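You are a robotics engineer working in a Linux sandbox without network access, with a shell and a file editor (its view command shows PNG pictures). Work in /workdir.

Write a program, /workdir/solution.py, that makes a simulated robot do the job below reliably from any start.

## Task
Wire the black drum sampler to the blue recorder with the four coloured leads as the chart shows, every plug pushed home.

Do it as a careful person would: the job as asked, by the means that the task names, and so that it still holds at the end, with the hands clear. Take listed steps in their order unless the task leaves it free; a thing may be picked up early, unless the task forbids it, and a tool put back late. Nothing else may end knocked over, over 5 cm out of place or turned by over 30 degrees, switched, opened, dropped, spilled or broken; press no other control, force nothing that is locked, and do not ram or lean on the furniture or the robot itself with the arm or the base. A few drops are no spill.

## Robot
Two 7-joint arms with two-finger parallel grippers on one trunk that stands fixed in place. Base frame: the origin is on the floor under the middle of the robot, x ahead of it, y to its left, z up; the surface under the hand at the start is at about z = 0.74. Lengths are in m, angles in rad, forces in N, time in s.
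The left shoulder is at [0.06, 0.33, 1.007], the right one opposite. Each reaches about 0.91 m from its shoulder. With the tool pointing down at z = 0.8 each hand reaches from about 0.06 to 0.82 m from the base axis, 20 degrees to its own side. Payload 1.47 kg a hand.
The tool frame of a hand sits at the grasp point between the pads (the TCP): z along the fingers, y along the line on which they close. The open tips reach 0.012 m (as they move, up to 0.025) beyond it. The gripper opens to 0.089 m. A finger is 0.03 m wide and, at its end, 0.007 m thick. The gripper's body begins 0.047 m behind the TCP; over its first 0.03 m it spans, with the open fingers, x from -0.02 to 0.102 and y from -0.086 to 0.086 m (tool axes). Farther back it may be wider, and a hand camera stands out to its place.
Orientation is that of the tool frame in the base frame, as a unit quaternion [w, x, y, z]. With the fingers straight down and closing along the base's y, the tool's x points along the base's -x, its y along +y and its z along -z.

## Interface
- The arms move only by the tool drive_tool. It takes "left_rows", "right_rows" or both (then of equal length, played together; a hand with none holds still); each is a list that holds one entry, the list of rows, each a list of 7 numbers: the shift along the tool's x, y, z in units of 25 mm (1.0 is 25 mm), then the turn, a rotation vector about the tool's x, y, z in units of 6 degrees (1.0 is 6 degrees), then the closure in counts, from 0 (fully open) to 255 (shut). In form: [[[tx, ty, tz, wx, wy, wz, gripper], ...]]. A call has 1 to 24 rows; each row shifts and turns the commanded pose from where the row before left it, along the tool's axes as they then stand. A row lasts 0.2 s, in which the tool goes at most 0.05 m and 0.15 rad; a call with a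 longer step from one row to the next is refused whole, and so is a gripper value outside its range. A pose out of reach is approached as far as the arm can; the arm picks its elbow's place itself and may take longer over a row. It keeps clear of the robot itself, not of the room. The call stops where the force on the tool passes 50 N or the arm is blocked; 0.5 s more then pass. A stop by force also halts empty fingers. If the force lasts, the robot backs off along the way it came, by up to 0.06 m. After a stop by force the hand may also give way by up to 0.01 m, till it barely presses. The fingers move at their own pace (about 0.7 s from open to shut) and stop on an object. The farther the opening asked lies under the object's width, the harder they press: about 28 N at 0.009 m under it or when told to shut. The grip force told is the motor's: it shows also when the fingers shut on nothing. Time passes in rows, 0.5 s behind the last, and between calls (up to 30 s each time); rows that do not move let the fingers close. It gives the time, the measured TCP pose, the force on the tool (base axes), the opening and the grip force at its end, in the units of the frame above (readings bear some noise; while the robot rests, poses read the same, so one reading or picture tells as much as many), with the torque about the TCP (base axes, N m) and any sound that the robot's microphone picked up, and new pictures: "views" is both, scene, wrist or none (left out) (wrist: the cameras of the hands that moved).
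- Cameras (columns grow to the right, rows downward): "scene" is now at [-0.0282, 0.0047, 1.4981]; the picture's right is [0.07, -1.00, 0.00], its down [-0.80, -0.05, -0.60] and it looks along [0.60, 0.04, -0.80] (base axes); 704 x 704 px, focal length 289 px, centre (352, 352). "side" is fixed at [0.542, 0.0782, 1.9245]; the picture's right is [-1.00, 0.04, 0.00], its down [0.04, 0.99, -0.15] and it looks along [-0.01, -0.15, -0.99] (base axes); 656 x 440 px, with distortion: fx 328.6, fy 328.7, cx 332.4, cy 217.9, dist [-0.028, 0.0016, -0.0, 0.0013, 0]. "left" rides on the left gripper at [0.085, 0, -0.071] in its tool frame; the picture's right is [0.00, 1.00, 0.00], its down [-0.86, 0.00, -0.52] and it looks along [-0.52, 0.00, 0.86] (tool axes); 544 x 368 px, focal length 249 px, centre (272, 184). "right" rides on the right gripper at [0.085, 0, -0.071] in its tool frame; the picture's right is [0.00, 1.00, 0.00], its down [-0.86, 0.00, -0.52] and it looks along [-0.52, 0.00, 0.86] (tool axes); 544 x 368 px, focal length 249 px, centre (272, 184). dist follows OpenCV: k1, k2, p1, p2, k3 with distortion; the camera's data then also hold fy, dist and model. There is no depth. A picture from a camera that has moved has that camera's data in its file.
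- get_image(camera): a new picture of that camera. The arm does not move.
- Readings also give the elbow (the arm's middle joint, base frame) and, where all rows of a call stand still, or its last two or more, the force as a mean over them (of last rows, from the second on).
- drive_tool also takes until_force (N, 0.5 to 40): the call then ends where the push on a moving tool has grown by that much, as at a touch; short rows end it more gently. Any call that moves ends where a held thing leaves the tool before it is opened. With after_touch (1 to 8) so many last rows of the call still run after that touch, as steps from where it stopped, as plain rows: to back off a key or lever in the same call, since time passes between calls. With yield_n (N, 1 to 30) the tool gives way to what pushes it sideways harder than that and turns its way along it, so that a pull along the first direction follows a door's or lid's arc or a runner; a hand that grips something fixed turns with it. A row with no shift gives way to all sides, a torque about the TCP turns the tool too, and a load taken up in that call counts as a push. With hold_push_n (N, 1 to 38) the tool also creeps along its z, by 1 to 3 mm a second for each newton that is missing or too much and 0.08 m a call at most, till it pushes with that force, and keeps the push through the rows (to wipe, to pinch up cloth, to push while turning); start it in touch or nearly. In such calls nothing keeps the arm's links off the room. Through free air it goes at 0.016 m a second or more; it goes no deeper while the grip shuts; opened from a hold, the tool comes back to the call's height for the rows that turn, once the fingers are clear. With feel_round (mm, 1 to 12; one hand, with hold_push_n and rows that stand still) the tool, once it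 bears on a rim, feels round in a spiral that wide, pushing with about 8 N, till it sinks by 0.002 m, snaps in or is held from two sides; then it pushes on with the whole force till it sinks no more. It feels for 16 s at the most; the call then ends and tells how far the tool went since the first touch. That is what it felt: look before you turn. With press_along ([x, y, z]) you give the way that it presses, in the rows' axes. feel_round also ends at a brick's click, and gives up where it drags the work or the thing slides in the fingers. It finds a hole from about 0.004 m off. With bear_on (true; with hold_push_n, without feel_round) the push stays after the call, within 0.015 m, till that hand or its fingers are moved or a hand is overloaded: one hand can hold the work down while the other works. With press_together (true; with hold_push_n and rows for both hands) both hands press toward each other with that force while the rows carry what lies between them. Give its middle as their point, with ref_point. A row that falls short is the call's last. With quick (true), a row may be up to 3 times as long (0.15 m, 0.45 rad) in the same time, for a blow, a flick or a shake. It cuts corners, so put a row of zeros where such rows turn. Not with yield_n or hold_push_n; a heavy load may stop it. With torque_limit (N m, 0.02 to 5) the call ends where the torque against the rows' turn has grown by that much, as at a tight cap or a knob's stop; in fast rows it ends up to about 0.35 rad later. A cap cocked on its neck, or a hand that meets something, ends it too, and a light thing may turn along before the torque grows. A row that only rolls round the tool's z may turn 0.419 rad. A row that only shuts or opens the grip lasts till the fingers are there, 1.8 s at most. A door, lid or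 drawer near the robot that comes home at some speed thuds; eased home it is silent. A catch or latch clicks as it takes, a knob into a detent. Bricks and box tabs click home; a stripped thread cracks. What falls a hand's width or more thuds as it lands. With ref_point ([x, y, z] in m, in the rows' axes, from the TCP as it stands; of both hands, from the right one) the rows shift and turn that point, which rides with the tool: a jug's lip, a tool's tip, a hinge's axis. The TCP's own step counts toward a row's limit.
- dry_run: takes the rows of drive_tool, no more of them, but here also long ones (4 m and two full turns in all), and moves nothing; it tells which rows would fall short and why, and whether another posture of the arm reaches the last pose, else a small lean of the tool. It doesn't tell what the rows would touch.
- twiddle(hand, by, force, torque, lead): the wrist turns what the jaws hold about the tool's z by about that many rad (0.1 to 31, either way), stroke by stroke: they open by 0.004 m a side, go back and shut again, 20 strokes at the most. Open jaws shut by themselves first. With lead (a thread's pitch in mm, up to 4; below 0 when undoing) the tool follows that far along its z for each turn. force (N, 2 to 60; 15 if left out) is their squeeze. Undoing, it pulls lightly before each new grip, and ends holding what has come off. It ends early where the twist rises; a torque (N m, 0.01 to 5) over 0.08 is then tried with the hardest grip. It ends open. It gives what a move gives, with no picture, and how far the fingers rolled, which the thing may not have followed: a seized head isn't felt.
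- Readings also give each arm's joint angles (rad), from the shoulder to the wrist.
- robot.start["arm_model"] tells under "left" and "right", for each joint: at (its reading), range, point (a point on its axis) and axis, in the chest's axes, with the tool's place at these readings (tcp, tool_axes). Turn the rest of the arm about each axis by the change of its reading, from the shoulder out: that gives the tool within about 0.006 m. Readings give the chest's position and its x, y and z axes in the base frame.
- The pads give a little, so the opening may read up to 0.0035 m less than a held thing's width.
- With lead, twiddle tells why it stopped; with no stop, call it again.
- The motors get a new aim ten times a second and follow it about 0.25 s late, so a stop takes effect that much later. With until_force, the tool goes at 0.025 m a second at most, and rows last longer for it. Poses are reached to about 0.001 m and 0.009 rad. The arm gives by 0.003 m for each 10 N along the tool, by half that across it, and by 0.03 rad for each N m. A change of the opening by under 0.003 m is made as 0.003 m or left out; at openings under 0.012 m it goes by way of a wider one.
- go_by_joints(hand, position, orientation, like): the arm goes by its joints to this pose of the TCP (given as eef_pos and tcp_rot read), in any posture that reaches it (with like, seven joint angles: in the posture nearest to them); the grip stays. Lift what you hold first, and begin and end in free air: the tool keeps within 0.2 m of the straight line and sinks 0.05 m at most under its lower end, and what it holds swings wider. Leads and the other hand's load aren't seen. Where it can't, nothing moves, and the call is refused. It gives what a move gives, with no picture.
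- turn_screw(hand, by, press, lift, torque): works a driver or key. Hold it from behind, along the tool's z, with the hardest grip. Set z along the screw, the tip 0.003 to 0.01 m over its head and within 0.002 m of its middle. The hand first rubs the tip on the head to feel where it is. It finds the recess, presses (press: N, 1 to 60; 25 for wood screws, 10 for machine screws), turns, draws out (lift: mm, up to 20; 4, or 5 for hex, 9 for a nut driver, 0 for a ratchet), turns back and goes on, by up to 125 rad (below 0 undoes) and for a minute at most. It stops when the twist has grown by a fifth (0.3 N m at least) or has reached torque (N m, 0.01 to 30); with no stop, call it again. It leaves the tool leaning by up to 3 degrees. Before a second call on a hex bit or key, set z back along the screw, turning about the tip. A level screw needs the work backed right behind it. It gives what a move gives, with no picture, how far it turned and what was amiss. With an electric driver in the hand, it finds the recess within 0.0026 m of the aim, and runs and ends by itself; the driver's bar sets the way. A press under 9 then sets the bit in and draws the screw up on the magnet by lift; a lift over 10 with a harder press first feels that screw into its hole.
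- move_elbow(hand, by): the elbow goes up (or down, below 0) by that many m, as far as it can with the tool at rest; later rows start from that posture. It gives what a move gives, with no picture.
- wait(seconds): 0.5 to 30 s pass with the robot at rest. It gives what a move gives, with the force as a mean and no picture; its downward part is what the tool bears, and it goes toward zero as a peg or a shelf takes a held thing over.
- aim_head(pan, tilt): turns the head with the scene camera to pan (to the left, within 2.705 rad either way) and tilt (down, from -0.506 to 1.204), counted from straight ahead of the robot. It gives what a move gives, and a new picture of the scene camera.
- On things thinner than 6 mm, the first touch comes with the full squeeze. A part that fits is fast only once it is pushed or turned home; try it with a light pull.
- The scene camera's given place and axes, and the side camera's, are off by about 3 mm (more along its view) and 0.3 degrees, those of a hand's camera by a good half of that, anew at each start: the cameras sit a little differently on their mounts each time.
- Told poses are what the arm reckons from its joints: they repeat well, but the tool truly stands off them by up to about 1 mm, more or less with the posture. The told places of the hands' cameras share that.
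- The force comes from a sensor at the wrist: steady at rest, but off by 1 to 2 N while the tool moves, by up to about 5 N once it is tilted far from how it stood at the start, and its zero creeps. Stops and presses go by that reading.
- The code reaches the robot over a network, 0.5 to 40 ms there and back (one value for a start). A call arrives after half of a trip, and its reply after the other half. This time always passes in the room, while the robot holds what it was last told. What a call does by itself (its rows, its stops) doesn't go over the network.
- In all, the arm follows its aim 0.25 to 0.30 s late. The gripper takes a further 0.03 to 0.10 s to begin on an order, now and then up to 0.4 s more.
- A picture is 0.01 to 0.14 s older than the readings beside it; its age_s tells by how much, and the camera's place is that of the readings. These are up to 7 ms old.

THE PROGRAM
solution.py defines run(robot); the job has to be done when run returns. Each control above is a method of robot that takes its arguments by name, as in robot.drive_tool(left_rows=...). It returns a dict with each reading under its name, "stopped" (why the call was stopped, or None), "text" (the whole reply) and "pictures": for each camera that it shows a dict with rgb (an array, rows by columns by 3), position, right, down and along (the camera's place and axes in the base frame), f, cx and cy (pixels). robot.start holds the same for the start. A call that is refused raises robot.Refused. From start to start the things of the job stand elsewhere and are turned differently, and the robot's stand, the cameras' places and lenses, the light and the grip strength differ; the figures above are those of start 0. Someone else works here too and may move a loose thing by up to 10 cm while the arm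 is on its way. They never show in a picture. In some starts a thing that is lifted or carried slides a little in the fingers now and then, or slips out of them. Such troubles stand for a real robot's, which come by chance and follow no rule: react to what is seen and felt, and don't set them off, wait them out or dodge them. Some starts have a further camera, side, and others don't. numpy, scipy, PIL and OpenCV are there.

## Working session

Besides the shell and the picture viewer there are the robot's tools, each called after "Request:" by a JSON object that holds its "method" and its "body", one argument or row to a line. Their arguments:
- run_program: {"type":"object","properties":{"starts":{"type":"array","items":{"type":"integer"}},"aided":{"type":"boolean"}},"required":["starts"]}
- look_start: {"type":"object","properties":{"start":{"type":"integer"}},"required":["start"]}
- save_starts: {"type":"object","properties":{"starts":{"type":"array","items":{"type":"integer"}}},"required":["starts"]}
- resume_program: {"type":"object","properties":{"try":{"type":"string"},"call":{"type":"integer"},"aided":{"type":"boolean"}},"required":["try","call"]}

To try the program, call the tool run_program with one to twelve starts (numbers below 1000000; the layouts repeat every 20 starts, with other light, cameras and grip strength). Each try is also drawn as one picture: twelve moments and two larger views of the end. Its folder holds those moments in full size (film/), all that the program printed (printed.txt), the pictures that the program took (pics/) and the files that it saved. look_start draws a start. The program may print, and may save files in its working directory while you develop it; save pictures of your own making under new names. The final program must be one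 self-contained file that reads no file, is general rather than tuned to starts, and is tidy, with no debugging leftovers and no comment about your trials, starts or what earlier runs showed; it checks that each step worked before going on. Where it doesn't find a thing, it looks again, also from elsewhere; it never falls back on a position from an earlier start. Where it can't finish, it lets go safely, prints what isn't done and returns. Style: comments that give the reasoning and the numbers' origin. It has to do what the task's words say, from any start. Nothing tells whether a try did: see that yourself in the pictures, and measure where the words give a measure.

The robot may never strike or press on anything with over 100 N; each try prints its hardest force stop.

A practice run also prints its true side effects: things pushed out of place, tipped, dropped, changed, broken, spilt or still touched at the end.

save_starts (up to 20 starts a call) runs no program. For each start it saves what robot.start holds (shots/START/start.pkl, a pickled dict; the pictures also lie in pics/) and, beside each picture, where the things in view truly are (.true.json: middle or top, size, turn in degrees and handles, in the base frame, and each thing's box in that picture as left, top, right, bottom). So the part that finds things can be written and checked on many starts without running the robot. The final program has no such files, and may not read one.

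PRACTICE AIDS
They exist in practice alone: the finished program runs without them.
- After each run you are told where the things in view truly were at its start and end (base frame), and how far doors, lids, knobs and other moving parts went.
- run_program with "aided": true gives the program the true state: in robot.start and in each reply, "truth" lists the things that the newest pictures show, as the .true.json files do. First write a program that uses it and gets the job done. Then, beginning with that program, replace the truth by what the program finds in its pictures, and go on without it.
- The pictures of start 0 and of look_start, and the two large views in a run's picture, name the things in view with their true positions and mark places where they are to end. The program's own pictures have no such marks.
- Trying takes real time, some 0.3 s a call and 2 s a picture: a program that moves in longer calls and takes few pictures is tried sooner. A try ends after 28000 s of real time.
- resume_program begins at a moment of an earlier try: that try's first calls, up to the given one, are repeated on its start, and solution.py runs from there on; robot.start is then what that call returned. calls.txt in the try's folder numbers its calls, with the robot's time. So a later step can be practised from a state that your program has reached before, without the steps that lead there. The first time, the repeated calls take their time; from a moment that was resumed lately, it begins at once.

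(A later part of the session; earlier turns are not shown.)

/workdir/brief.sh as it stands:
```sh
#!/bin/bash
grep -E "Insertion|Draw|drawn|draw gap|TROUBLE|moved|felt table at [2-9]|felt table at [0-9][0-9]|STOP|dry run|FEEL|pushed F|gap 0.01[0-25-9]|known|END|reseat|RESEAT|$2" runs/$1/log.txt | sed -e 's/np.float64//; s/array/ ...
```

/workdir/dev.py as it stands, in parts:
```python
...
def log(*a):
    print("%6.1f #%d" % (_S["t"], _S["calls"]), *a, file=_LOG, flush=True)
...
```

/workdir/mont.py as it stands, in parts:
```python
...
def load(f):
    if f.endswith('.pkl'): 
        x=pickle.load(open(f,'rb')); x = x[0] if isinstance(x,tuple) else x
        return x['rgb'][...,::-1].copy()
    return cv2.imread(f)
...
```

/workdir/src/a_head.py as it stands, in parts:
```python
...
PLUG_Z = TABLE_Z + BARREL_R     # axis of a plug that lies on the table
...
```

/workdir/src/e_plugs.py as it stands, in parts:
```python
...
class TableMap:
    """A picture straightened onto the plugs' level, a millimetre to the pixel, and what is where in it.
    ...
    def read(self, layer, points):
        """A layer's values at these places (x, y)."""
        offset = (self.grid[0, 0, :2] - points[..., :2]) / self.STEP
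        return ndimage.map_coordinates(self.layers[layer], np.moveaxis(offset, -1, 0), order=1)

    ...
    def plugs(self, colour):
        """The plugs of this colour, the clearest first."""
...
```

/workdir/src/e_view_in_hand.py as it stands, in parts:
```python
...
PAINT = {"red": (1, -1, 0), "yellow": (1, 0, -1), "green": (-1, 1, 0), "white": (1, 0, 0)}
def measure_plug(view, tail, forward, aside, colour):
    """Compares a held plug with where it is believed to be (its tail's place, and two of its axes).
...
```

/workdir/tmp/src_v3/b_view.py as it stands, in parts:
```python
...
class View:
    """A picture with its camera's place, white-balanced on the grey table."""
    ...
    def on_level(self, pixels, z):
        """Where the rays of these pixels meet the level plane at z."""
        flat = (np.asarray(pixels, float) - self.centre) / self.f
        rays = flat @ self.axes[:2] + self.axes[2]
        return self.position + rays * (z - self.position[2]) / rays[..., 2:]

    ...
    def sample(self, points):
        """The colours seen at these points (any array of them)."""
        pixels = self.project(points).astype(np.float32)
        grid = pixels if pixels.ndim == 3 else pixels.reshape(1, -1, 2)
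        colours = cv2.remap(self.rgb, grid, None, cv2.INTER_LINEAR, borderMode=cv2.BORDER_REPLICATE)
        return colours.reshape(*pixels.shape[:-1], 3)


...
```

```bash
cd /workdir; grep -E "aim|Ins|TROUBLE" runs/020_start24/log.txt | cut -c1-150 | head -24; ls runs/020_start24 | head -40; ./brief.sh 020_start39 "clutter" | tail -42
```

```text
  54.0 #41 green sampler Insertion i 0.045 left at [-0.017  0.235] -0.08 skew 0 pitch 0 along 0.024 0.0
  85.5 #58   aim [-2.2 -0.6  1.3] [-0.   1.  -0.7]
 110.0 #79 green recorder Insertion i 0.045 left at [-0.026  0.287] 0.38 skew 0 pitch 0 along 0.024 0.0
 154.2 #96   aim None [-0.   0.7 -0. ]
 186.7 #103 TROUBLE green the plug doesn't show in the fingers
 201.5 #112 green recorder Insertion i 0.045 left at [-0.026  0.284] 0.6 skew 0 pitch 0 along 0.024 0.0
 247.8 #129   aim None [-0.   0.7 -0. ]
 280.3 #136 TROUBLE green the plug doesn't show in the fingers
 294.6 #145 green recorder Insertion i 0.045 left at [-0.026  0.284] 0.63 skew 0 pitch 0 along 0.024 0.0
 337.8 #160   aim None [-0.   0.7 -0.3]
 370.5 #167 TROUBLE green the plug doesn't show in the fingers
 384.7 #176 green recorder Insertion i 0.045 left at [-0.026  0.284] 0.64 skew 0 pitch 0 along 0.024 0.0
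 429.2 #193   aim None [-0.   0.5 -0.2]
 462.6 #200 TROUBLE green the plug doesn't show in the fingers
 477.0 #209 green recorder Insertion i 0.045 left at [-0.027  0.283] 0.65 skew 0 pitch 0 along 0.024 0.0
 521.8 #224   aim None [-0.   0.5 -0.5]
 554.3 #231 TROUBLE green the plug doesn't show in the fingers
 569.9 #240 green recorder Insertion i 0.045 left at [-0.027  0.282] 0.65 skew 0 pitch 0 along 0.024 0.0
 617.1 #260   aim None [-0.   0.7 -0.3]
 649.5 #267 TROUBLE green the plug doesn't show in the fingers
 665.4 #276 green recorder Insertion i 0.045 left at [-0.027  0.282] 0.64 skew 0 pitch 0 along 0.024 0.0
 708.9 #291   aim None [-0.   0.5 -0.3]
 741.4 #298 TROUBLE green the plug doesn't show in the fingers
 752.5 #303 red sampler Insertion i 0.045 left at [0.012 0.341] -0.05 skew 0 pitch 0 along 0.024 0.0
calls.txt
film
film.png
log.txt
pics
printed.txt
rec01_ready.pkl
rec02_ready.pkl
rec03_ready.pkl
rec04_ready.pkl
rec05_ready.pkl
rec06_ready.pkl
rec07_ready.pkl
rec08_ready.pkl
rec09_ready.pkl
rec10_ready.pkl
rec11_ready.pkl
rec12_ready.pkl
rec13_ready.pkl
rec14_ready.pkl
rec15_ready.pkl
rec16_ready.pkl
rec17_ready.pkl
rec18_ready.pkl
rec19_ready.pkl
rec20_ready.pkl
rec21_ready.pkl
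solution.py
 776.0 #636   moved
 782.0 #646 yellow sampler Ins i right at [ 0.007 -0.292] -0.56 along 0.024 0.0
 784.4 #648   moved
 791.6 #658 yellow sampler Ins i right at [ 0.007 -0.292] -0.55 skew 0.2 pitch 0 along 0.024 0.0
 794.1 #660   moved
 800.6 #670 yellow sampler Ins i right at [ 0.007 -0.292] -0.56 skew 0.2 pitch 0 along 0.024 0.0
 803.3 #672   moved
 810.5 #682 yellow sampler Ins i right at [ 0.007 -0.292] -0.57 skew 0.4 pitch 0 along 0.024 0.0
 813.0 #684   moved
 819.0 #694 yellow sampler Ins i right at [ 0.007 -0.292] -0.56 skew 0.4 pitch 0 along 0.024 0.0
 821.4 #696   moved
 827.1 #706 yellow sampler Ins i right at [ 0.008 -0.292] -0.56 skew 0.4 pitch 0 along 0.024 0.0
 829.4 #708   moved
 835.1 #718 yellow sampler Ins i right at [ 0.007 -0.292] -0.56 skew 0.2 pitch 0 along 0.024 0.0
 837.4 #720   moved
 843.6 #730 yellow sampler Ins i right at [ 0.007 -0.292] -0.56 skew 0.4 pitch 0 along 0.024 0.0
 845.9 #732   moved
 851.6 #742 yellow sampler Ins i right at [ 0.007 -0.292] -0.56 skew 0.4 pitch 0 along 0.024 0.0
 853.9 #744   moved
 859.6 #754 yellow sampler Ins i right at [ 0.007 -0.292] -0.56 skew 0.2 pitch 0 along 0.024 0.0
 861.9 #756   moved
 868.0 #766 yellow sampler Ins i right at [ 0.007 -0.292] -0.56 skew 0.4 pitch 0 along 0.024 0.0
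 870.3 #768   moved
 876.1 #778 yellow sampler Ins i right at [ 0.007 -0.292] -0.56 skew 0.2 pitch 0 along 0.024 0.0
 878.7 #780   moved
 885.0 #790 yellow sampler Ins i right at [ 0.007 -0.292] -0.57 skew 0.2 pitch 0 along 0.024 0.0
 887.4 #792   moved
 893.9 #802 yellow sampler Ins i right at [ 0.007 -0.292] -0.56 skew 0.4 pitch 0 along 0.024 0.0
 896.4 #804   moved
 902.1 #814 yellow sampler Ins i right at [ 0.007 -0.292] -0.56 skew 0.4 pitch 0 along 0.024 0.0
 904.4 #816   moved
 910.4 #826 yellow sampler Ins i right at [ 0.007 -0.292] -0.55 skew 0.4 pitch 0 along 0.024 0.0
 912.8 #828   moved
 918.8 #838 yellow sampler Ins i right at [ 0.007 -0.292] -0.56 along 0.024 0.0
 921.1 #840   moved
 927.8 #850 yellow sampler Ins i right at [ 0.007 -0.292] -0.56 along 0.024 0.0
 930.2 #852   moved
 936.7 #862 yellow sampler Ins i right at [ 0.007 -0.292] -0.55 skew 0.4 pitch 0 along 0.024 0.0
 939.2 #864   moved
 945.2 #874 yellow sampler Ins i right at [ 0.007 -0.292] -0.56 skew 0.2 pitch 0 along 0.024 0.0
 947.6 #876   moved
 967.2 #889 END
```

```bash
cd /workdir && cat pic.py t_hand.py; grep -h "aim" runs/020_start*/log.txt | awk '{$1="";$2="";print}' | head -0; for s in 21 25 26 29 31 32 34 35 36 37 39; do echo -n "$s: "; grep " aim" runs/020_start$s/log.txt | sed -e 's/.*aim \[\([^]]*\)\].*/[\1]/' | tr -s ' ' | tr '\n' ' '; echo; done
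```

```text
"""pic.py run out cols scale t1 t2 ... : montage of the program's pictures nearest to these times (a-b for all in a range)"""
import sys, glob, os, re, numpy as np, cv2
run, out, cols, sc = sys.argv[1], sys.argv[2], int(sys.argv[3]), float(sys.argv[4])
calls = [l.split() for l in open(f'runs/{run}/calls.txt')]
shots = [(int(c[0]), float(c[1])) for c in calls if c[3] in ('get_image', 'aim_head')]
files = sorted((f for f in glob.glob(f'runs/{run}/pics/*.png') if not os.path.basename(f).startswith('000_')), key=lambda f: int(os.path.basename(f).split('_')[0]))
assert len(files) == len(shots), (len(files), len(shots))
sel = []
for a in sys.argv[5:]:
    if '-' in a:
        lo, hi = map(float, a.split('-')); sel += [i for i, s in enumerate(shots) if lo <= s[1] <= hi]
    else: sel.append(int(np.argmin([abs(s[1] - float(a)) for s in shots])))
ims = []
for i in sel:
    im = cv2.imread(files[i])
    if im.shape[:2] == (368, 544): im = im[::-1, ::-1].copy()
    im = cv2.resize(im, None, fx=sc, fy=sc, interpolation=cv2.INTER_CUBIC if sc > 1 else cv2.INTER_AREA)
    cv2.putText(im, '%.0fs #%d %s' % (shots[i][1], shots[i][0], os.path.basename(files[i])[:-4]), (5, 18), 0, .55, (255, 0, 255), 2); ims.append(im)
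H = max(i.shape[0] for i in ims); W = max(i.shape[1] for i in ims)
ims = [cv2.copyMakeBorder(i, 0, H - i.shape[0], 0, W - i.shape[1], 0) for i in ims]
while len(ims) % cols: ims.append(ims[0] * 0)
cv2.imwrite(out, np.vstack([np.hstack(ims[i:i + cols]) for i in range(0, len(ims), cols)]))
import pickle, glob, sys
exec(''.join(open(f).read() for f in sorted(glob.glob('src/[a-e]_*.py'))))
np.set_printoptions(precision=1, suppress=True)
FY={18:(0.640,0.0),9:(0.590,0.05),5:(0.540,0.0)}
for s in (18,9,5):
    for f in sorted(glob.glob(f'runs/008_start{s}/rec*ready.pkl')):
        d=pickle.load(open(f,'rb'))
        v=View(d['pic']); p,R=d['pose']; aside=R[:,1]; fw=R@[-np.cos(d['pitch']),0,np.sin(d['pitch'])]
        tail=p+R@d['point']-0.024*fw
        r=plug_in_fingers(v,tail,fw,aside,d['colour'])
        t=d['true']; e=np.array(t['centre'])-(tail+0.038*fw)
        out='%d %s %-6s p%.2f %s true slide %.1f dz %.1f tilt %d'%(s,f.split('rec')[1][:2],d['colour'],d['pitch'],None if r is None else np.array(r)*[1000,1000,1000,1,1,1000],e@fw*1000,e[2]*1000,t['tilt'])
        if r:
            fx,y0=FY[s]; ys=y0+np.array([.165,.125,.085,.045,-.045,-.085,-.125,-.165]); jy=ys[np.argmin(abs(ys-tail[1]))]
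            tip=tail+0.076*fw
            q=ring_over_pin(v,tip+0.01*fw,0.0); 
            out+=' | aside %.1f (true %.1f)'%(((q-tip)@aside-r[2])*1000,(jy-t['centre'][1])*1000)
        print(out)
21: [-1. 0.6 2.3] [-1.4 -0.1 1.3] [-1. -0.7 -1.6] [-2.1 0.1 -2.1] [-1.7 -0.1 2.3] [-0.9 -0.1 1.8] [-6.9 0.7 -1.5] [-3.3 -0.4 -2.2] 
25: [-1.7 -0.7 2. ] [-1.2 0.3 2.1] [ 4.9 3.7 -0.1] [1.5 1.7 0.3] [-2.2 1.8 0.9] [ 1. -0.2 1.8] [-1.3 0.1 2.3] [-1.2 0.3 2.4] 
26: [-0.4 -0.4 1.6] [-1.2 -0.1 1.3] [-0.1 2. -1.2] [-0. 1.2 -1.1] [-1.1 0.1 2.4] [-1.4 -0.6 2.5] [ 0.3 2.9 -1.4] [-2.8 1.1 -1.5] 
29: [-2.2 -1.6 -1.6] [-2. -0.6 -1.1] [0. 0.3 0.3] [-1.5 0.3 0.1] [-3.4 -0.6 -1.6] [-4.9 -1.3 -1.7] [-0.6 0.1 0.4] [-1.2 -0.1 0.4] 
31: [0.3 1.5 1.1] [-0. 1.7 1. ] [ 0.2 -0.2 0.6] [-1.2 0.3 0.3] [-2.4 -0.2 0. ] [-2.8 0.6 0. ] [0.7 2.7 1.1] [-0.1 1.5 0.9] 
32: [-1.4 -1.1 -0.4] [-1.9 -0.6 -0.7] [ 2.3 -5.8 -1.4] [-2.1 -3. -3.2] [-2.7 -3.2 -2.4] [ 0.6 0.2 -0.5] [-1.6 -1.5 -0.7] [-1.3 -3.3 -2.9] 
34: [-3.1 -2.5 -0.6] [-2.5 -2.3 -0.7] [-1. -0.7 0.6] [ 0.2 -0.2 0.1] [-2.4 -0.1 0.4] [-1.8 -0.4 0.3] [-2.2 -1.8 -0.7] [-2.7 -2.2 -0.6] 
35: [ 0.1 1. -1.1] [ 0.7 1.6 -0.9] [-0.4 1.5 -0.6] [ 0.9 1.7 -0.6] [ 0.2 1.7 -0.6] [ 1.4 1.7 -0.7] [-0.3 2.2 -1. ] [-1.2 1.7 -1. ] 
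36: [ 1.3 -1. 1.4] [ 9.6 -0.9 2.8] [ 8.5 -0.8 1.8] [0.1 0.5 1.4] [-1.1 0.5 1.8] [-0.7 -0.2 2.8] [-0.2 -0.7 2.6] [-2.5 -0.8 1.6] [-3.1 -1.1 1.1] [ 8.4 -1. 2.1] [ 7.8 -0.8 2.4] 
37: [-1.4 -0.4 1.9] [-1.7 -0.1 1.3] [-1.9 -0.4 -0.5] [-2. -0.2 -0.4] [-0.1 0.1 2.3] [-1.2 -1.6 1.5] [-2.3 0.1 -0.4] [-3.8 -0.4 0.1] 
39: [ 0.7 2.1 -0.2] [ 1.1 2.4 -0.2] [-0.6 -0.5 -0.2] [-2.8 -0.9 -0.4] [-2. -0.6 -1.4] [1.1 2.9 0.8] [1.5 2.4 1. ] 
```

```bash
cd /workdir && cat > t_aim.py <<'EOF'
"""t_aim.py out run:rec ... : the straightened strips of the aim pictures"""
import pickle, glob, sys
exec(''.join(open(f).read() for f in sorted(glob.glob('src/[a-e]_*.py'))))
ims=[]
for a in sys.argv[2:]:
    run,n=a.split(':')
    d=pickle.load(open(f'runs/{run}/rec{int(n):02d}_ready.pkl','rb'))
    v=View(d['pic']); p,R=d['pose']; aside=R[:,1]; fw=R@[-np.cos(d['pitch']),0,np.sin(d['pitch'])]
    tail=p+R@d['point']-0.024*fw
    r=measure_plug(v,tail,fw,aside,d['colour'])
    print(a,d['colour'],None if r is None else (np.array(r)*1000).round(1), d['gap'])
    step=0.00025
    along, across = np.arange(-0.02, 0.09, step), np.arange(-0.016, 0.016, step)
    rgb = v.sample(tail + along[None, :, None] * fw + across[:, None, None] * aside)
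    paint=np.log(np.maximum(rgb @ PAINT[d['colour']], 0) + 25)
    pi=np.repeat(((paint-np.log(25))/2.2*255)[...,None],3,2)
    im=np.vstack([rgb,pi]).clip(0,255).astype(np.uint8)
    for s in (0,0.047): cv2.line(im,(int((s+0.02)/step),120),(int((s+0.02)/step),136),(255,0,255),1)
    raw=d['pic']['rgb'][::-1,::-1][60:316,150:394]
    im=np.hstack([raw,im]).copy(); cv2.putText(im,a,(3,15),0,.5,(255,0,255),1)
    ims.append(im)
if len(ims)%2: ims.append(ims[0]*0)
cv2.imwrite(sys.argv[1],np.vstack([np.hstack(ims[i:i+2]) for i in range(0,len(ims),2)])[...,::-1])
EOF
python3 t_aim.py tmp/m.png 020_start24:1 020_start24:2 020_start36:2 020_start36:11 020_start32:3 020_start21:7 020_start25:3 020_start29:6
```

```text
020_start24:1 green [-2.2 -0.6  1.3] 0.014
020_start24:2 green None 0.0137
020_start36:2 yellow [ 9.6 -0.9  2.8] 0.0136
020_start36:11 yellow [ 7.8 -0.8  2.4] 0.0136
020_start32:3 yellow [ 2.3 -5.8 -1.4] 0.0137
020_start21:7 white [-6.9  0.7 -1.5] 0.014
020_start25:3 yellow [ 4.9  3.7 -0.1] 0.0139
020_start29:6 white [-4.9 -1.3 -1.7] 0.0136
```

View /workdir/tmp/m.png

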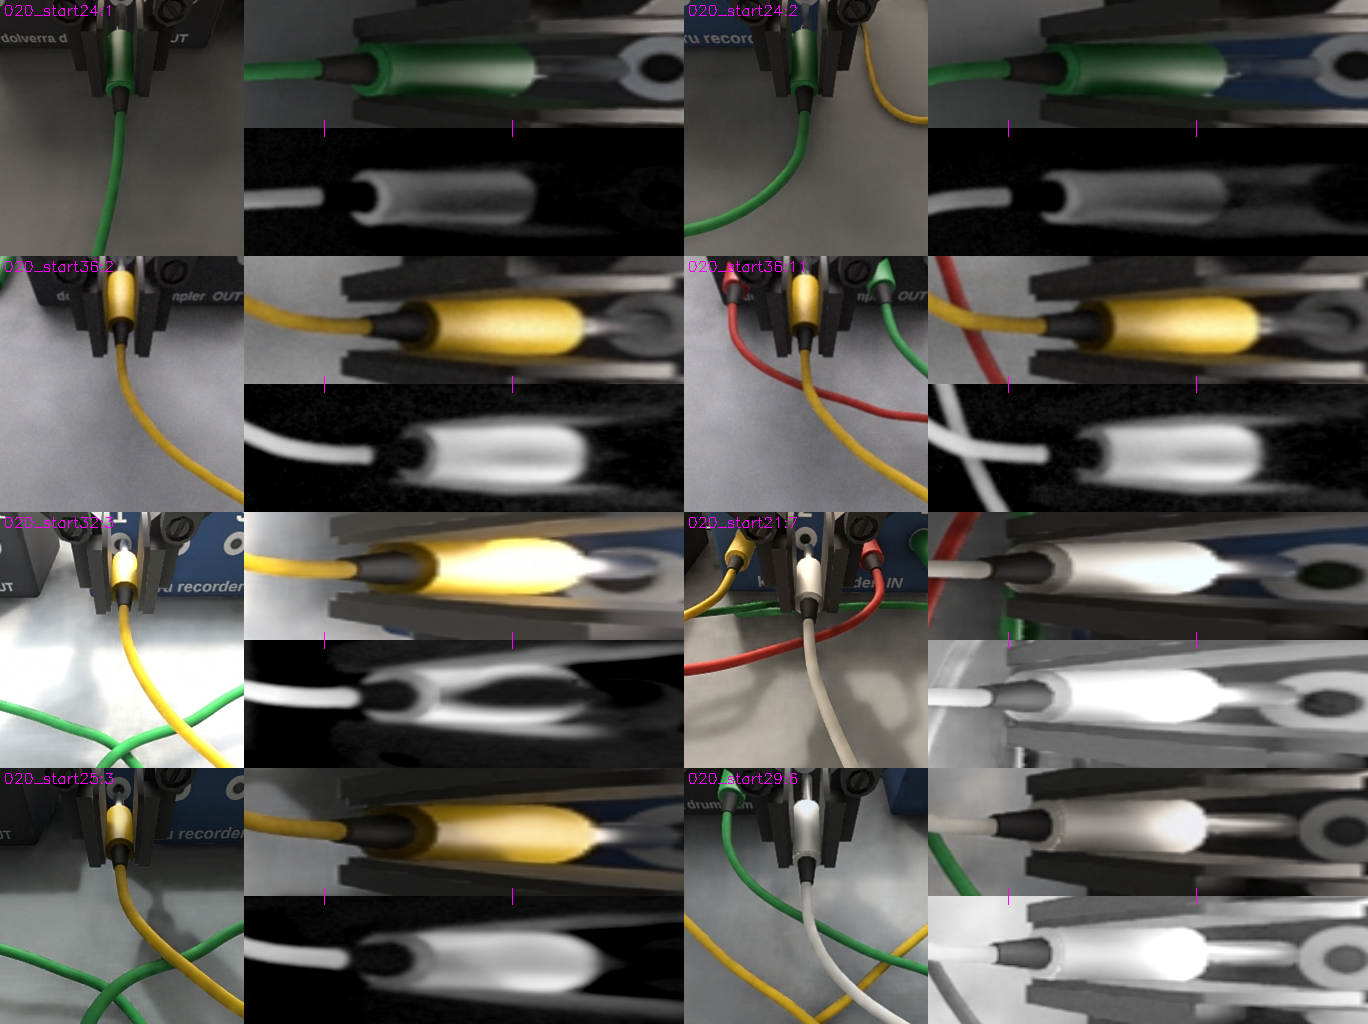

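```bash
cd /workdir && ./brief.sh 020_start36 "aim" | sed -n 1,40p | cut -c1-130; ./brief.sh 020_start39 "clutter" | grep -v moved | sed -n 14,24p
```

```text
  47.7 #38 known [2, 1, 2, 2]
  54.4 #48 yellow recorder Ins i right at [-0.016 -0.237] -0.45 skew 0.4 pitch 0.14 along 0.024 0.0
  86.9 #66   aim [ 1.3 -1.   1.4] [ 0.  -0.2 -2.5]
 114.9 #93 yellow sampler Ins i right at [-0.056 -0.277] -0.72 along 0.024 0.0
 118.0 #95   moved
 125.9 #105 yellow sampler Ins i right at [-0.053 -0.282] -0.63 skew 0.4 pitch 0 along 0.024 0.0
 128.3 #107   moved
 132.8 #114 yellow sampler Ins i right at [-0.057 -0.277] -0.74 along 0.024 0.0
 135.9 #116   moved
 141.4 #123 yellow sampler Ins i right at [-0.057 -0.277] -0.73 along 0.024 0.0
 144.5 #125   moved
 152.4 #135 yellow sampler Ins i right at [-0.053 -0.282] -0.64 skew 0.2 pitch 0 along 0.024 0.0
 195.9 #155   aim [ 9.6 -0.9  2.8] [ 0.   0.  -2.2]
 224.9 #162 TROUBLE the plug has slid in the fingers
 241.0 #174 yellow sampler Ins i right at [-0.049 -0.275] -0.75 along 0.024 0.0
 244.1 #176   moved
 249.2 #183 yellow sampler Ins i right at [-0.051 -0.275] -0.76 along 0.024 0.0
 252.3 #185   moved
 257.5 #192 yellow sampler Ins i right at [-0.05  -0.275] -0.77 along 0.024 0.0
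 260.7 #194   moved
 265.8 #201 yellow sampler Ins i right at [-0.05  -0.275] -0.76 along 0.024 0.0
 268.9 #203   moved
 273.9 #210 yellow sampler Ins i right at [-0.05  -0.275] -0.76 along 0.024 0.0
 277.1 #212   moved
 282.4 #219 yellow sampler Ins i right at [-0.051 -0.274] -0.77 along 0.024 0.0
 285.5 #221   moved
 290.5 #228 yellow sampler Ins i right at [-0.05  -0.275] -0.77 along 0.024 0.0
 293.5 #230   moved
 298.7 #237 yellow sampler Ins i right at [-0.051 -0.274] -0.78 along 0.024 0.0
 340.4 #254   aim [ 8.5 -0.8  1.8] [ 0.   0.3 -2. ]
 369.6 #261 TROUBLE the plug has slid in the fingers
 386.6 #273 yellow sampler Ins i right at [-0.052 -0.272] -0.96 along 0.024 0.0
 390.3 #275   moved
 396.1 #282 yellow sampler Ins i right at [-0.053 -0.272] -0.94 along 0.024 0.0
 399.3 #284   moved
 404.7 #291 yellow sampler Ins i right at [-0.052 -0.272] -0.94 along 0.024 0.0
 408.0 #293   moved
 413.2 #300 yellow sampler Ins i right at [-0.052 -0.273] -0.93 along 0.024 0.0
 416.3 #302   moved
 421.3 #309 yellow sampler Ins i right at [-0.052 -0.272] -0.94 along 0.024 0.0
 312.1 #235 yellow sampler Ins i right at [ 0.007 -0.292] -0.57 skew 0.4 pitch 0 along 0.024 0.0
 321.6 #247 yellow sampler Ins i right at [ 0.007 -0.293] -0.57 along 0.024 0.0
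 331.7 #259 yellow sampler Ins i right at [ 0.007 -0.292] -0.56 skew 0.4 pitch 0 along 0.024 0.0
 341.1 #271 yellow sampler Ins i right at [ 0.007 -0.292] -0.56 skew 0.2 pitch 0 along 0.024 0.0
 350.5 #283 yellow sampler Ins i right at [ 0.007 -0.292] -0.56 skew 0.4 pitch 0 along 0.024 0.0
 359.9 #295 yellow sampler Ins i right at [ 0.007 -0.292] -0.56 skew 0.2 pitch 0 along 0.024 0.0
 370.1 #307 yellow sampler Ins i right at [ 0.007 -0.292] -0.55 skew 0.2 pitch 0 along 0.024 0.0
 380.1 #319 yellow sampler Ins i right at [ 0.007 -0.292] -0.57 skew 0.2 pitch 0 along 0.024 0.0
 390.1 #331 yellow sampler Ins i right at [ 0.007 -0.292] -0.56 along 0.024 0.0
 400.1 #343 yellow sampler Ins i right at [ 0.007 -0.292] -0.57 along 0.024 0.0
 410.2 #355 yellow sampler Ins i right at [ 0.007 -0.292] -0.57 skew 0.4 pitch 0 along 0.024 0.0
```

```bash
cd /workdir && python3 pic.py 020_start36 tmp/a.png 3 0.85 108 118 155 && python3 pic.py 020_start39 tmp/b.png 3 0.85 780 784 790 && python3 -c "
import cv2,numpy as np
cv2.imwrite('tmp/m.png',np.vstack([cv2.imread('tmp/a.png'),cv2.imread('tmp/b.png')]))"; ls runs/020_start39/pics | tail -4; cat runs/020_start39/pics/$(ls runs/020_start39/pics | grep json | tail -1)
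```

```text
937_left.json
937_left.png
942_right.json
942_right.png
{"position": [0.4659, -0.104, 1.011], "right": [-0.0026, 1.0, -0.0021], "down": [0.9232, 0.0033, 0.3843], "along": [0.3843, -0.001, -0.9232], "f": 249.4, "cx": 272.0, "cy": 184.0, "age_s": 0.039}
```

View /workdir/tmp/m.png

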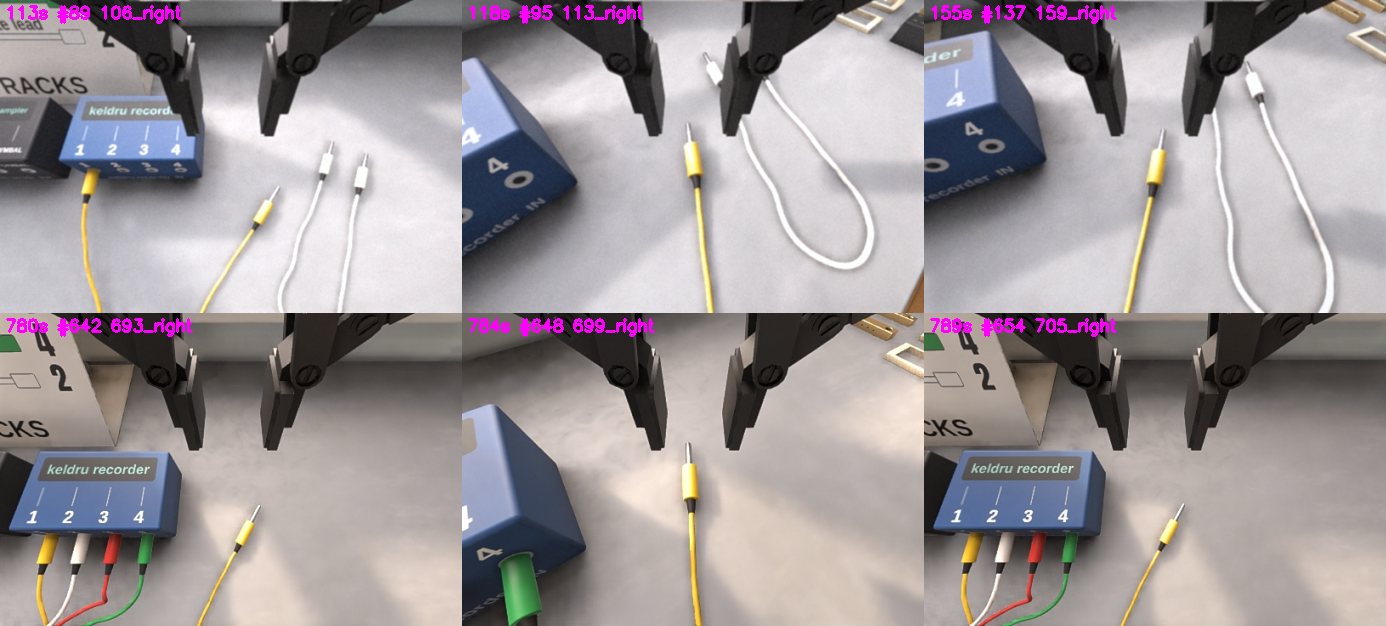

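```bash
cd /workdir && cat > lib.py <<'EOF'
import pickle, glob, sys, json, os
exec(''.join(open(f).read() for f in sorted(glob.glob('/workdir/src/[a-e]_*.py'))))
np.set_printoptions(precision=3, suppress=True, linewidth=200)
def load(png):
    d=json.load(open(png[:-4]+'.json')); d['rgb']=cv2.imread(png)[...,::-1].copy(); return View(d)
EOF
cat > t_lay.py <<'EOF'
"""t_lay.py out colour png:x:y ... : layers round a place"""
from lib import *
ims=[]
for a in sys.argv[2:]:
    colour,png,x,y=a.split(':'); v=load('runs/'+png+'.png')
    t=TableMap(v,v.on_level(v.centre,PLUG_Z),0.64,0.64,[])
    P=t.plugs(colour); print(a,[(p.middle[:2],round(p.yaw,2),round(p.score,2)) for p in P], 'cast', v.rgb[200,100]/cv2.imread('runs/'+png+'.png')[200,100,::-1])
    r,c=((t.grid[0,0,:2]-[float(x),float(y)])/0.001).astype(int); s=np.s_[r-55:r+55,c-55:c+55]
    rgb=v.sample(t.grid)[s]
    row=[rgb]+[np.repeat(t.layers[k][s][...,None],3,2)*255 for k in (colour,'dark')]
    im=cv2.resize(np.hstack(row).clip(0,255).astype(np.uint8),None,fx=2,fy=2,interpolation=cv2.INTER_NEAREST); ims.append(im)
    print(rgb[55,44:67:2].round().astype(int).tolist())
if len(ims)%2: ims.append(ims[0]*0)
cv2.imwrite(sys.argv[1],np.vstack([np.hstack(ims[i:i+2]) for i in range(0,len(ims),2)])[...,::-1])
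EOF
python3 t_lay.py tmp/m.png yellow:020_start39/pics/699_right:0.547:-0.292 yellow:020_start39/pics/693_right:0.547:-0.292 yellow:020_start36/pics/113_right:0.534:-0.277 yellow:020_start36/pics/159_right:0.534:-0.277
```

```text
yellow:020_start39/pics/699_right:0.547:-0.292 [] cast [0.945 1.    1.027]
[[209, 200, 186], [241, 254, 204], [241, 255, 215], [241, 255, 234], [241, 255, 225], [241, 255, 174], [241, 239, 101], [234, 199, 46], [202, 163, 45], [157, 138, 101], [155, 152, 152], [162, 160, 160]]
yellow:020_start39/pics/693_right:0.547:-0.292 [(array([ 0.523, -0.016]), np.float64(0.03), np.float32(0.51))] cast [0.947 1.    1.025]
[[202, 194, 177], [214, 212, 171], [242, 255, 194], [242, 255, 199], [242, 255, 197], [242, 255, 165], [241, 242, 117], [237, 210, 69], [205, 168, 50], [165, 138, 76], [153, 144, 132], [156, 154, 153]]
yellow:020_start36/pics/113_right:0.534:-0.277 [] cast [0.981 1.    0.982]
[[177, 175, 176], [172, 166, 163], [199, 190, 136], [250, 249, 137], [250, 255, 171], [249, 255, 197], [250, 255, 189], [250, 255, 147], [249, 232, 94], [229, 192, 55], [193, 161, 75], [152, 140, 124]]
yellow:020_start36/pics/159_right:0.534:-0.277 [(array([ 0.53 , -0.276]), np.float64(-0.69), np.float32(0.47))] cast [0.981 1.    0.982]
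[[186, 183, 184], [184, 181, 180], [203, 195, 158], [245, 238, 145], [250, 254, 177], [249, 255, 195], [250, 255, 174], [250, 238, 120], [239, 204, 68], [211, 170, 45], [183, 150, 69], [145, 134, 112]]
```

View /workdir/tmp/m.png

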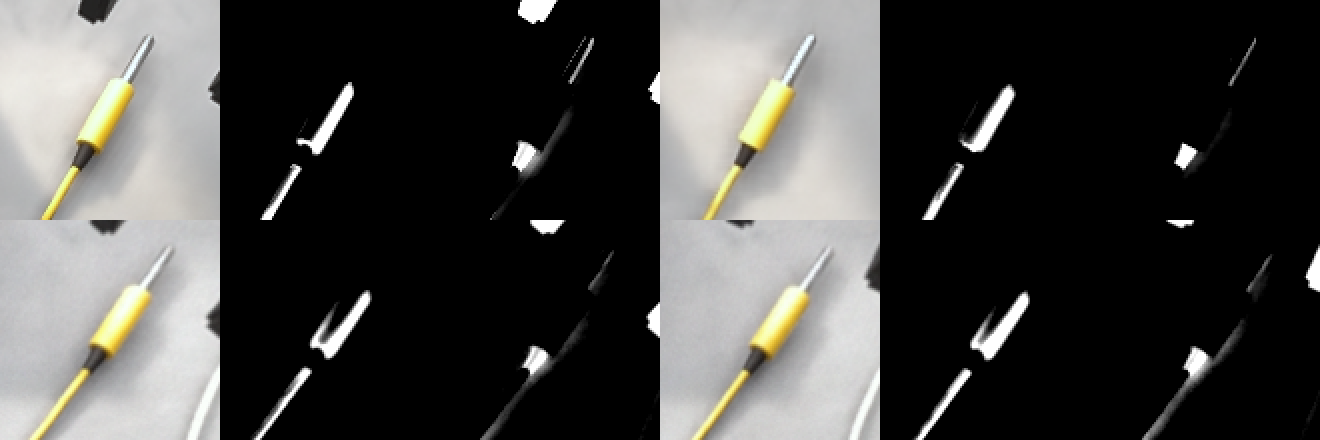

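```bash
cd /workdir && ls shots | tr '\n' ' '; ls runs | tr '\n' ' '; ls runs/017_start3/pics | head -12; cat t_plugs.py; cat t_layouts.py | head -30; du -sh runs
```

```text
0 1 10 11 12 13 14 15 16 17 18 19 2 3 4 5 6 7 8 9 002_start0 003_start0 004_start0 005_start0 006_start0 006_start1 006_start10 006_start11 006_start2 006_start3 006_start4 006_start5 006_start6 006_start7 006_start8 006_start9 007_start12 007_start13 007_start14 007_start15 007_start16 007_start17 007_start18 007_start19 008_start13 008_start18 008_start5 008_start9 009_start9 010_start9 011_start9 012_start9 013_start12 014_start0 014_start12 014_start8 015_start0 015_start10 015_start2 015_start4 015_start7 015_start8 016_start9 017_start10 017_start13 017_start18 017_start3 017_start5 017_start7 018_start5 019_start10 020_start21 020_start24 020_start25 020_start26 020_start29 020_start31 020_start32 020_start34 020_start35 020_start36 020_start37 020_start39 000_left.json
000_left.png
000_right.json
000_right.png
000_scene.json
000_scene.png
000_side.json
000_side.png
006_scene.json
006_scene.png
009_right.json
009_right.png
import pickle, glob, sys, time
exec(''.join(open(f).read() for f in sorted(glob.glob('src/[a-e]_*.py'))))
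np.set_printoptions(precision=3, suppress=True)
PLUG_SCORE=0.08
P=pickle.load(open('sv/panels.pkl','rb')); E=[]; crops=[]; fp=[]
for s in range(20):
    d=pickle.load(open(f'sv/{s}.pkl','rb')); pan={k:Panel(*v) for k,v in P[s].items()}
    mid=(pan['sampler'].middle+pan['recorder'].middle)/2
    T={}
    for k in d:
        for t in d[k]['truth']:
            if 'plug' in t['name']: T.setdefault((t['name'][0],round(t['centre'][0],2),round(t['centre'][1],2)),t)
            if t['name']=='wiring chart': ch=t
    solids=[box_solid(p) for p in pan.values()]+[chart_solid(np.array(ch['centre'])+[-0.02,-0.035,0.023],0)]
    best={k:0 for k in T}
    for k in ('left_near','left_far','right_near','right_far'):
        v=View(d[k]['pic']); sg=1 if k[0]=='l' else -1; t0=time.time()
        m=TableMap(v,mid+[-0.02,sg*0.33,0],0.6,0.6,solids+finger_solids(*d[k]['pose'],0.089))
        for c in COLOURS:
            for p in m.plugs(c):
                cen=p.at(0.038); key=min(T,key=lambda q:np.linalg.norm(T[q]['centre'][:2]-cen[:2])); t=T[key]
                e=cen[:2]-t['centre'][:2]; ey=wrap(p.yaw-np.radians(t['yaw']+90))
                g=plane_grid(p.middle,-heading(p.yaw+np.pi/2),-heading(p.yaw),0.05,0.12,0.0007); im=np.clip(v.sample(g),0,255).astype(np.uint8)[...,::-1].copy()
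                cv2.putText(im,'%d%s %.2f'%(s,c[0],p.score),(0,12),0,.4,(0,255,255),1)
                if key[0]==c[0] and np.linalg.norm(e)<0.012 and abs(ey)<0.5:
                    h=heading(np.radians(t['yaw']+90)); E.append((COLOURS.index(c),e@h[:2]*1000,np.cross(h,[*e,0])[2]*1000,np.degrees(ey),p.score)); best[key]=max(best[key],p.score)
                    crops.append((p.score,im))
                else: fp.append((p.score,im))
    print(s,'%.1fs'%(time.time()-t0),' '.join('%s%.2f'%(k[0],v) for k,v in sorted(best.items())))
E=np.array(E)
for i,c in enumerate(COLOURS): e=E[(E[:,0]==i)&(E[:,4]>.55)]; print(c,len(e),e[:,1:].mean(0),e[:,1:].std(0),abs(e[:,1:4]).max(0))
crops.sort(key=lambda c:c[0]); fp.sort(key=lambda c:-c[0]); print(len(fp))
ims=[c[1] for c in crops[:44]]+([c[1] for c in fp[:44]]+[crops[0][1]*0]*44)[:44]
cv2.imwrite('tmp/m.png',np.vstack([np.hstack(ims[i:i+22]) for i in range(0,88,22)]))
import pickle, glob
exec(''.join(open(f).read() for f in sorted(glob.glob('src/[a-f]_*.py'))))
P=pickle.load(open('sv/panels.pkl','rb'))
L={}; tiles=[]
for s in range(20):
    d=pickle.load(open(f'sv/{s}.pkl','rb')); pan={k:Panel(*v) for k,v in P[s].items()}
    mid=(pan['sampler'].middle+pan['recorder'].middle)/2
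    T={}; C={}
    for k in d:
        for t in d[k]['truth']:
            if 'plug' in t['name']: T.setdefault((t['name'][0],round(t['centre'][0],2),round(t['centre'][1],2)),t)
            if 'lead' in t['name']: C[t['name']]=t
            if t['name']=='wiring chart': ch=t
    L[s]=dict(panels=P[s],plugs=[(t['name'].split()[0],np.array(t['centre']),np.radians(t['yaw']+90)) for t in T.values()],chart=np.array(ch['centre']),leads=C)
    im=np.full((230,400,3),130,np.uint8); px=lambda p:(int(200-(p[1]-mid[1])*370),int(115-(p[0]-mid[0])*370))
    for so in [box_solid(p) for p in pan.values()]+[chart_solid(np.array(ch['centre'])+[-0.02,-0.035,0.023],0)]:
        cv2.polylines(im,[cv2.convexHull(np.array([px(c) for c in so.corners]))],True,(0,0,0))
    col=dict(red=(0,0,255),yellow=(0,255,255),green=(0,255,0),white=(255,255,255))
    for c,cen,yaw in L[s]['plugs']:
        cv2.line(im,px(cen-0.038*heading(yaw)),px(cen+0.009*heading(yaw)),col[c],4); cv2.line(im,px(cen),px(cen+0.038*heading(yaw)),col[c],1)
    for n,t in C.items(): cv2.polylines(im,[np.array([px(c) for c in t['corners']])],True,col[n.split()[0]])
    cv2.line(im,px(mid+[-.25,1,0]),px(mid+[-.25,-1,0]),(60,60,60))
    cv2.putText(im,'%d face %.2f y0 %.2f'%(s,mid[0],mid[1]),(3,14),0,.5,(0,0,0),1); tiles.append(cv2.copyMakeBorder(im,1,1,1,1,0))
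pickle.dump(L,open('sv/layouts.pkl','wb'))
cv2.imwrite('tmp/m.png',np.vstack([np.hstack(tiles[i:i+4]) for i in range(0,20,4)]))
1.5G	runs
```

```bash
cd /workdir && ./brief.sh 020_start32 "aim" | sed -n 6,200p | cut -c1-120 | awk '{k=$3$4$5; if ($3=="moved") {m++} else print}' | head -70
```

```text
 178.7 #113 yellow recorder Ins i right at [ 0.116 -0.271] -0.46 skew 0.4 pitch 0.28 along 0.024 0.0
 216.5 #127   aim [ 2.3 -5.8 -1.4] None
 242.1 #134 TROUBLE the plug has slid in the fingers
 254.1 #139 white recorder Ins i right at [ 0.074 -0.347] -0.06 along 0.024 0.0
 293.6 #155   aim [-2.1 -3.  -3.2] [-0.  2. -5.]
 318.9 #176 white sampler Ins i right at [-0.035 -0.374] -0.62 along 0.024 0.5
 362.1 #194   aim [-2.7 -3.2 -2.4] [-0.   1.1 -5.7]
 386.5 #214 yellow recorder Ins i right at [ 0.021 -0.28 ] -0.53 along 0.024 0.0
 395.2 #226 yellow recorder Draw d right at [ 0.011 -0.205] -0.47 along -0.075 
 408.8 #235   draw gap 0.004
 414.9 #236   drawn False 0.004 expect [-0.059 -0.211]
 429.7 #242   dry run fails
 429.7 #243   dry run fails
 429.7 #244 red sampler Ins i left at [0.067 0.431] -0.41 skew 0.4 pitch 0.14 along 0.024 0.0
 470.6 #263   aim [ 0.6  0.2 -0.5] [-0.  0. -1.]
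 492.8 #282 red recorder Ins i left at [-0.083  0.352] 1.02 along 0.024 -0.25
 538.2 #300   aim [-1.6 -1.5 -0.7] [ 0.  -0.5 -0.9]
 564.8 #323 yellow recorder Ins i right at [-0.039 -0.256] -0.33 along 0.024 0.0
 597.4 #342   aim [-1.3 -3.3 -2.9] [-0.   1.5 -5.5]
 626.2 #366 TROUBLE no way was found to take the plug
 636.1 #375 yellow sampler Draw h right at [-0.054 -0.178] -1.03 along -0.115 
 649.5 #386   draw gap 0.0036
 659.3 #387   drawn True 0.0036 expect [ 0.087 -0.296]
 756.8 #473 yellow sampler Draw h right at [-0.197 -0.045] -3.14 skew 3.14 pitch 0 along 0.025 
 840.1 #553 yellow sampler Draw h right at [-0.197 -0.045] -3.14 skew 0.35 pitch 0 along 0.033 
 851.4 #559   felt table at 2.4 True
 853.2 #561   draw gap 0.0
 853.2 #561 TROUBLE the fingers shut on nothing
 947.8 #644 yellow sampler Draw h right at [-0.197 -0.045] -3.14 along -0.009 
 961.1 #654   draw gap 0.0036
 967.7 #655   drawn True 0.0036 expect [-0.106 -0.101]
1060.2 #737 yellow sampler Draw h right at [-0.197 -0.045] -3.14 skew 0.35 pitch 0 along 0.012 
1075.9 #748   draw gap 0.0036
1086.2 #749   drawn False 0.0036 expect [-0.089 -0.179]
1158.5 #797 END
```

```bash
cd /workdir && python3 pic.py 020_start32 tmp/m.png 4 0.64 181 389 398 568 615 620 625 639 670 760 845 1065
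```

```text
(no output)
```

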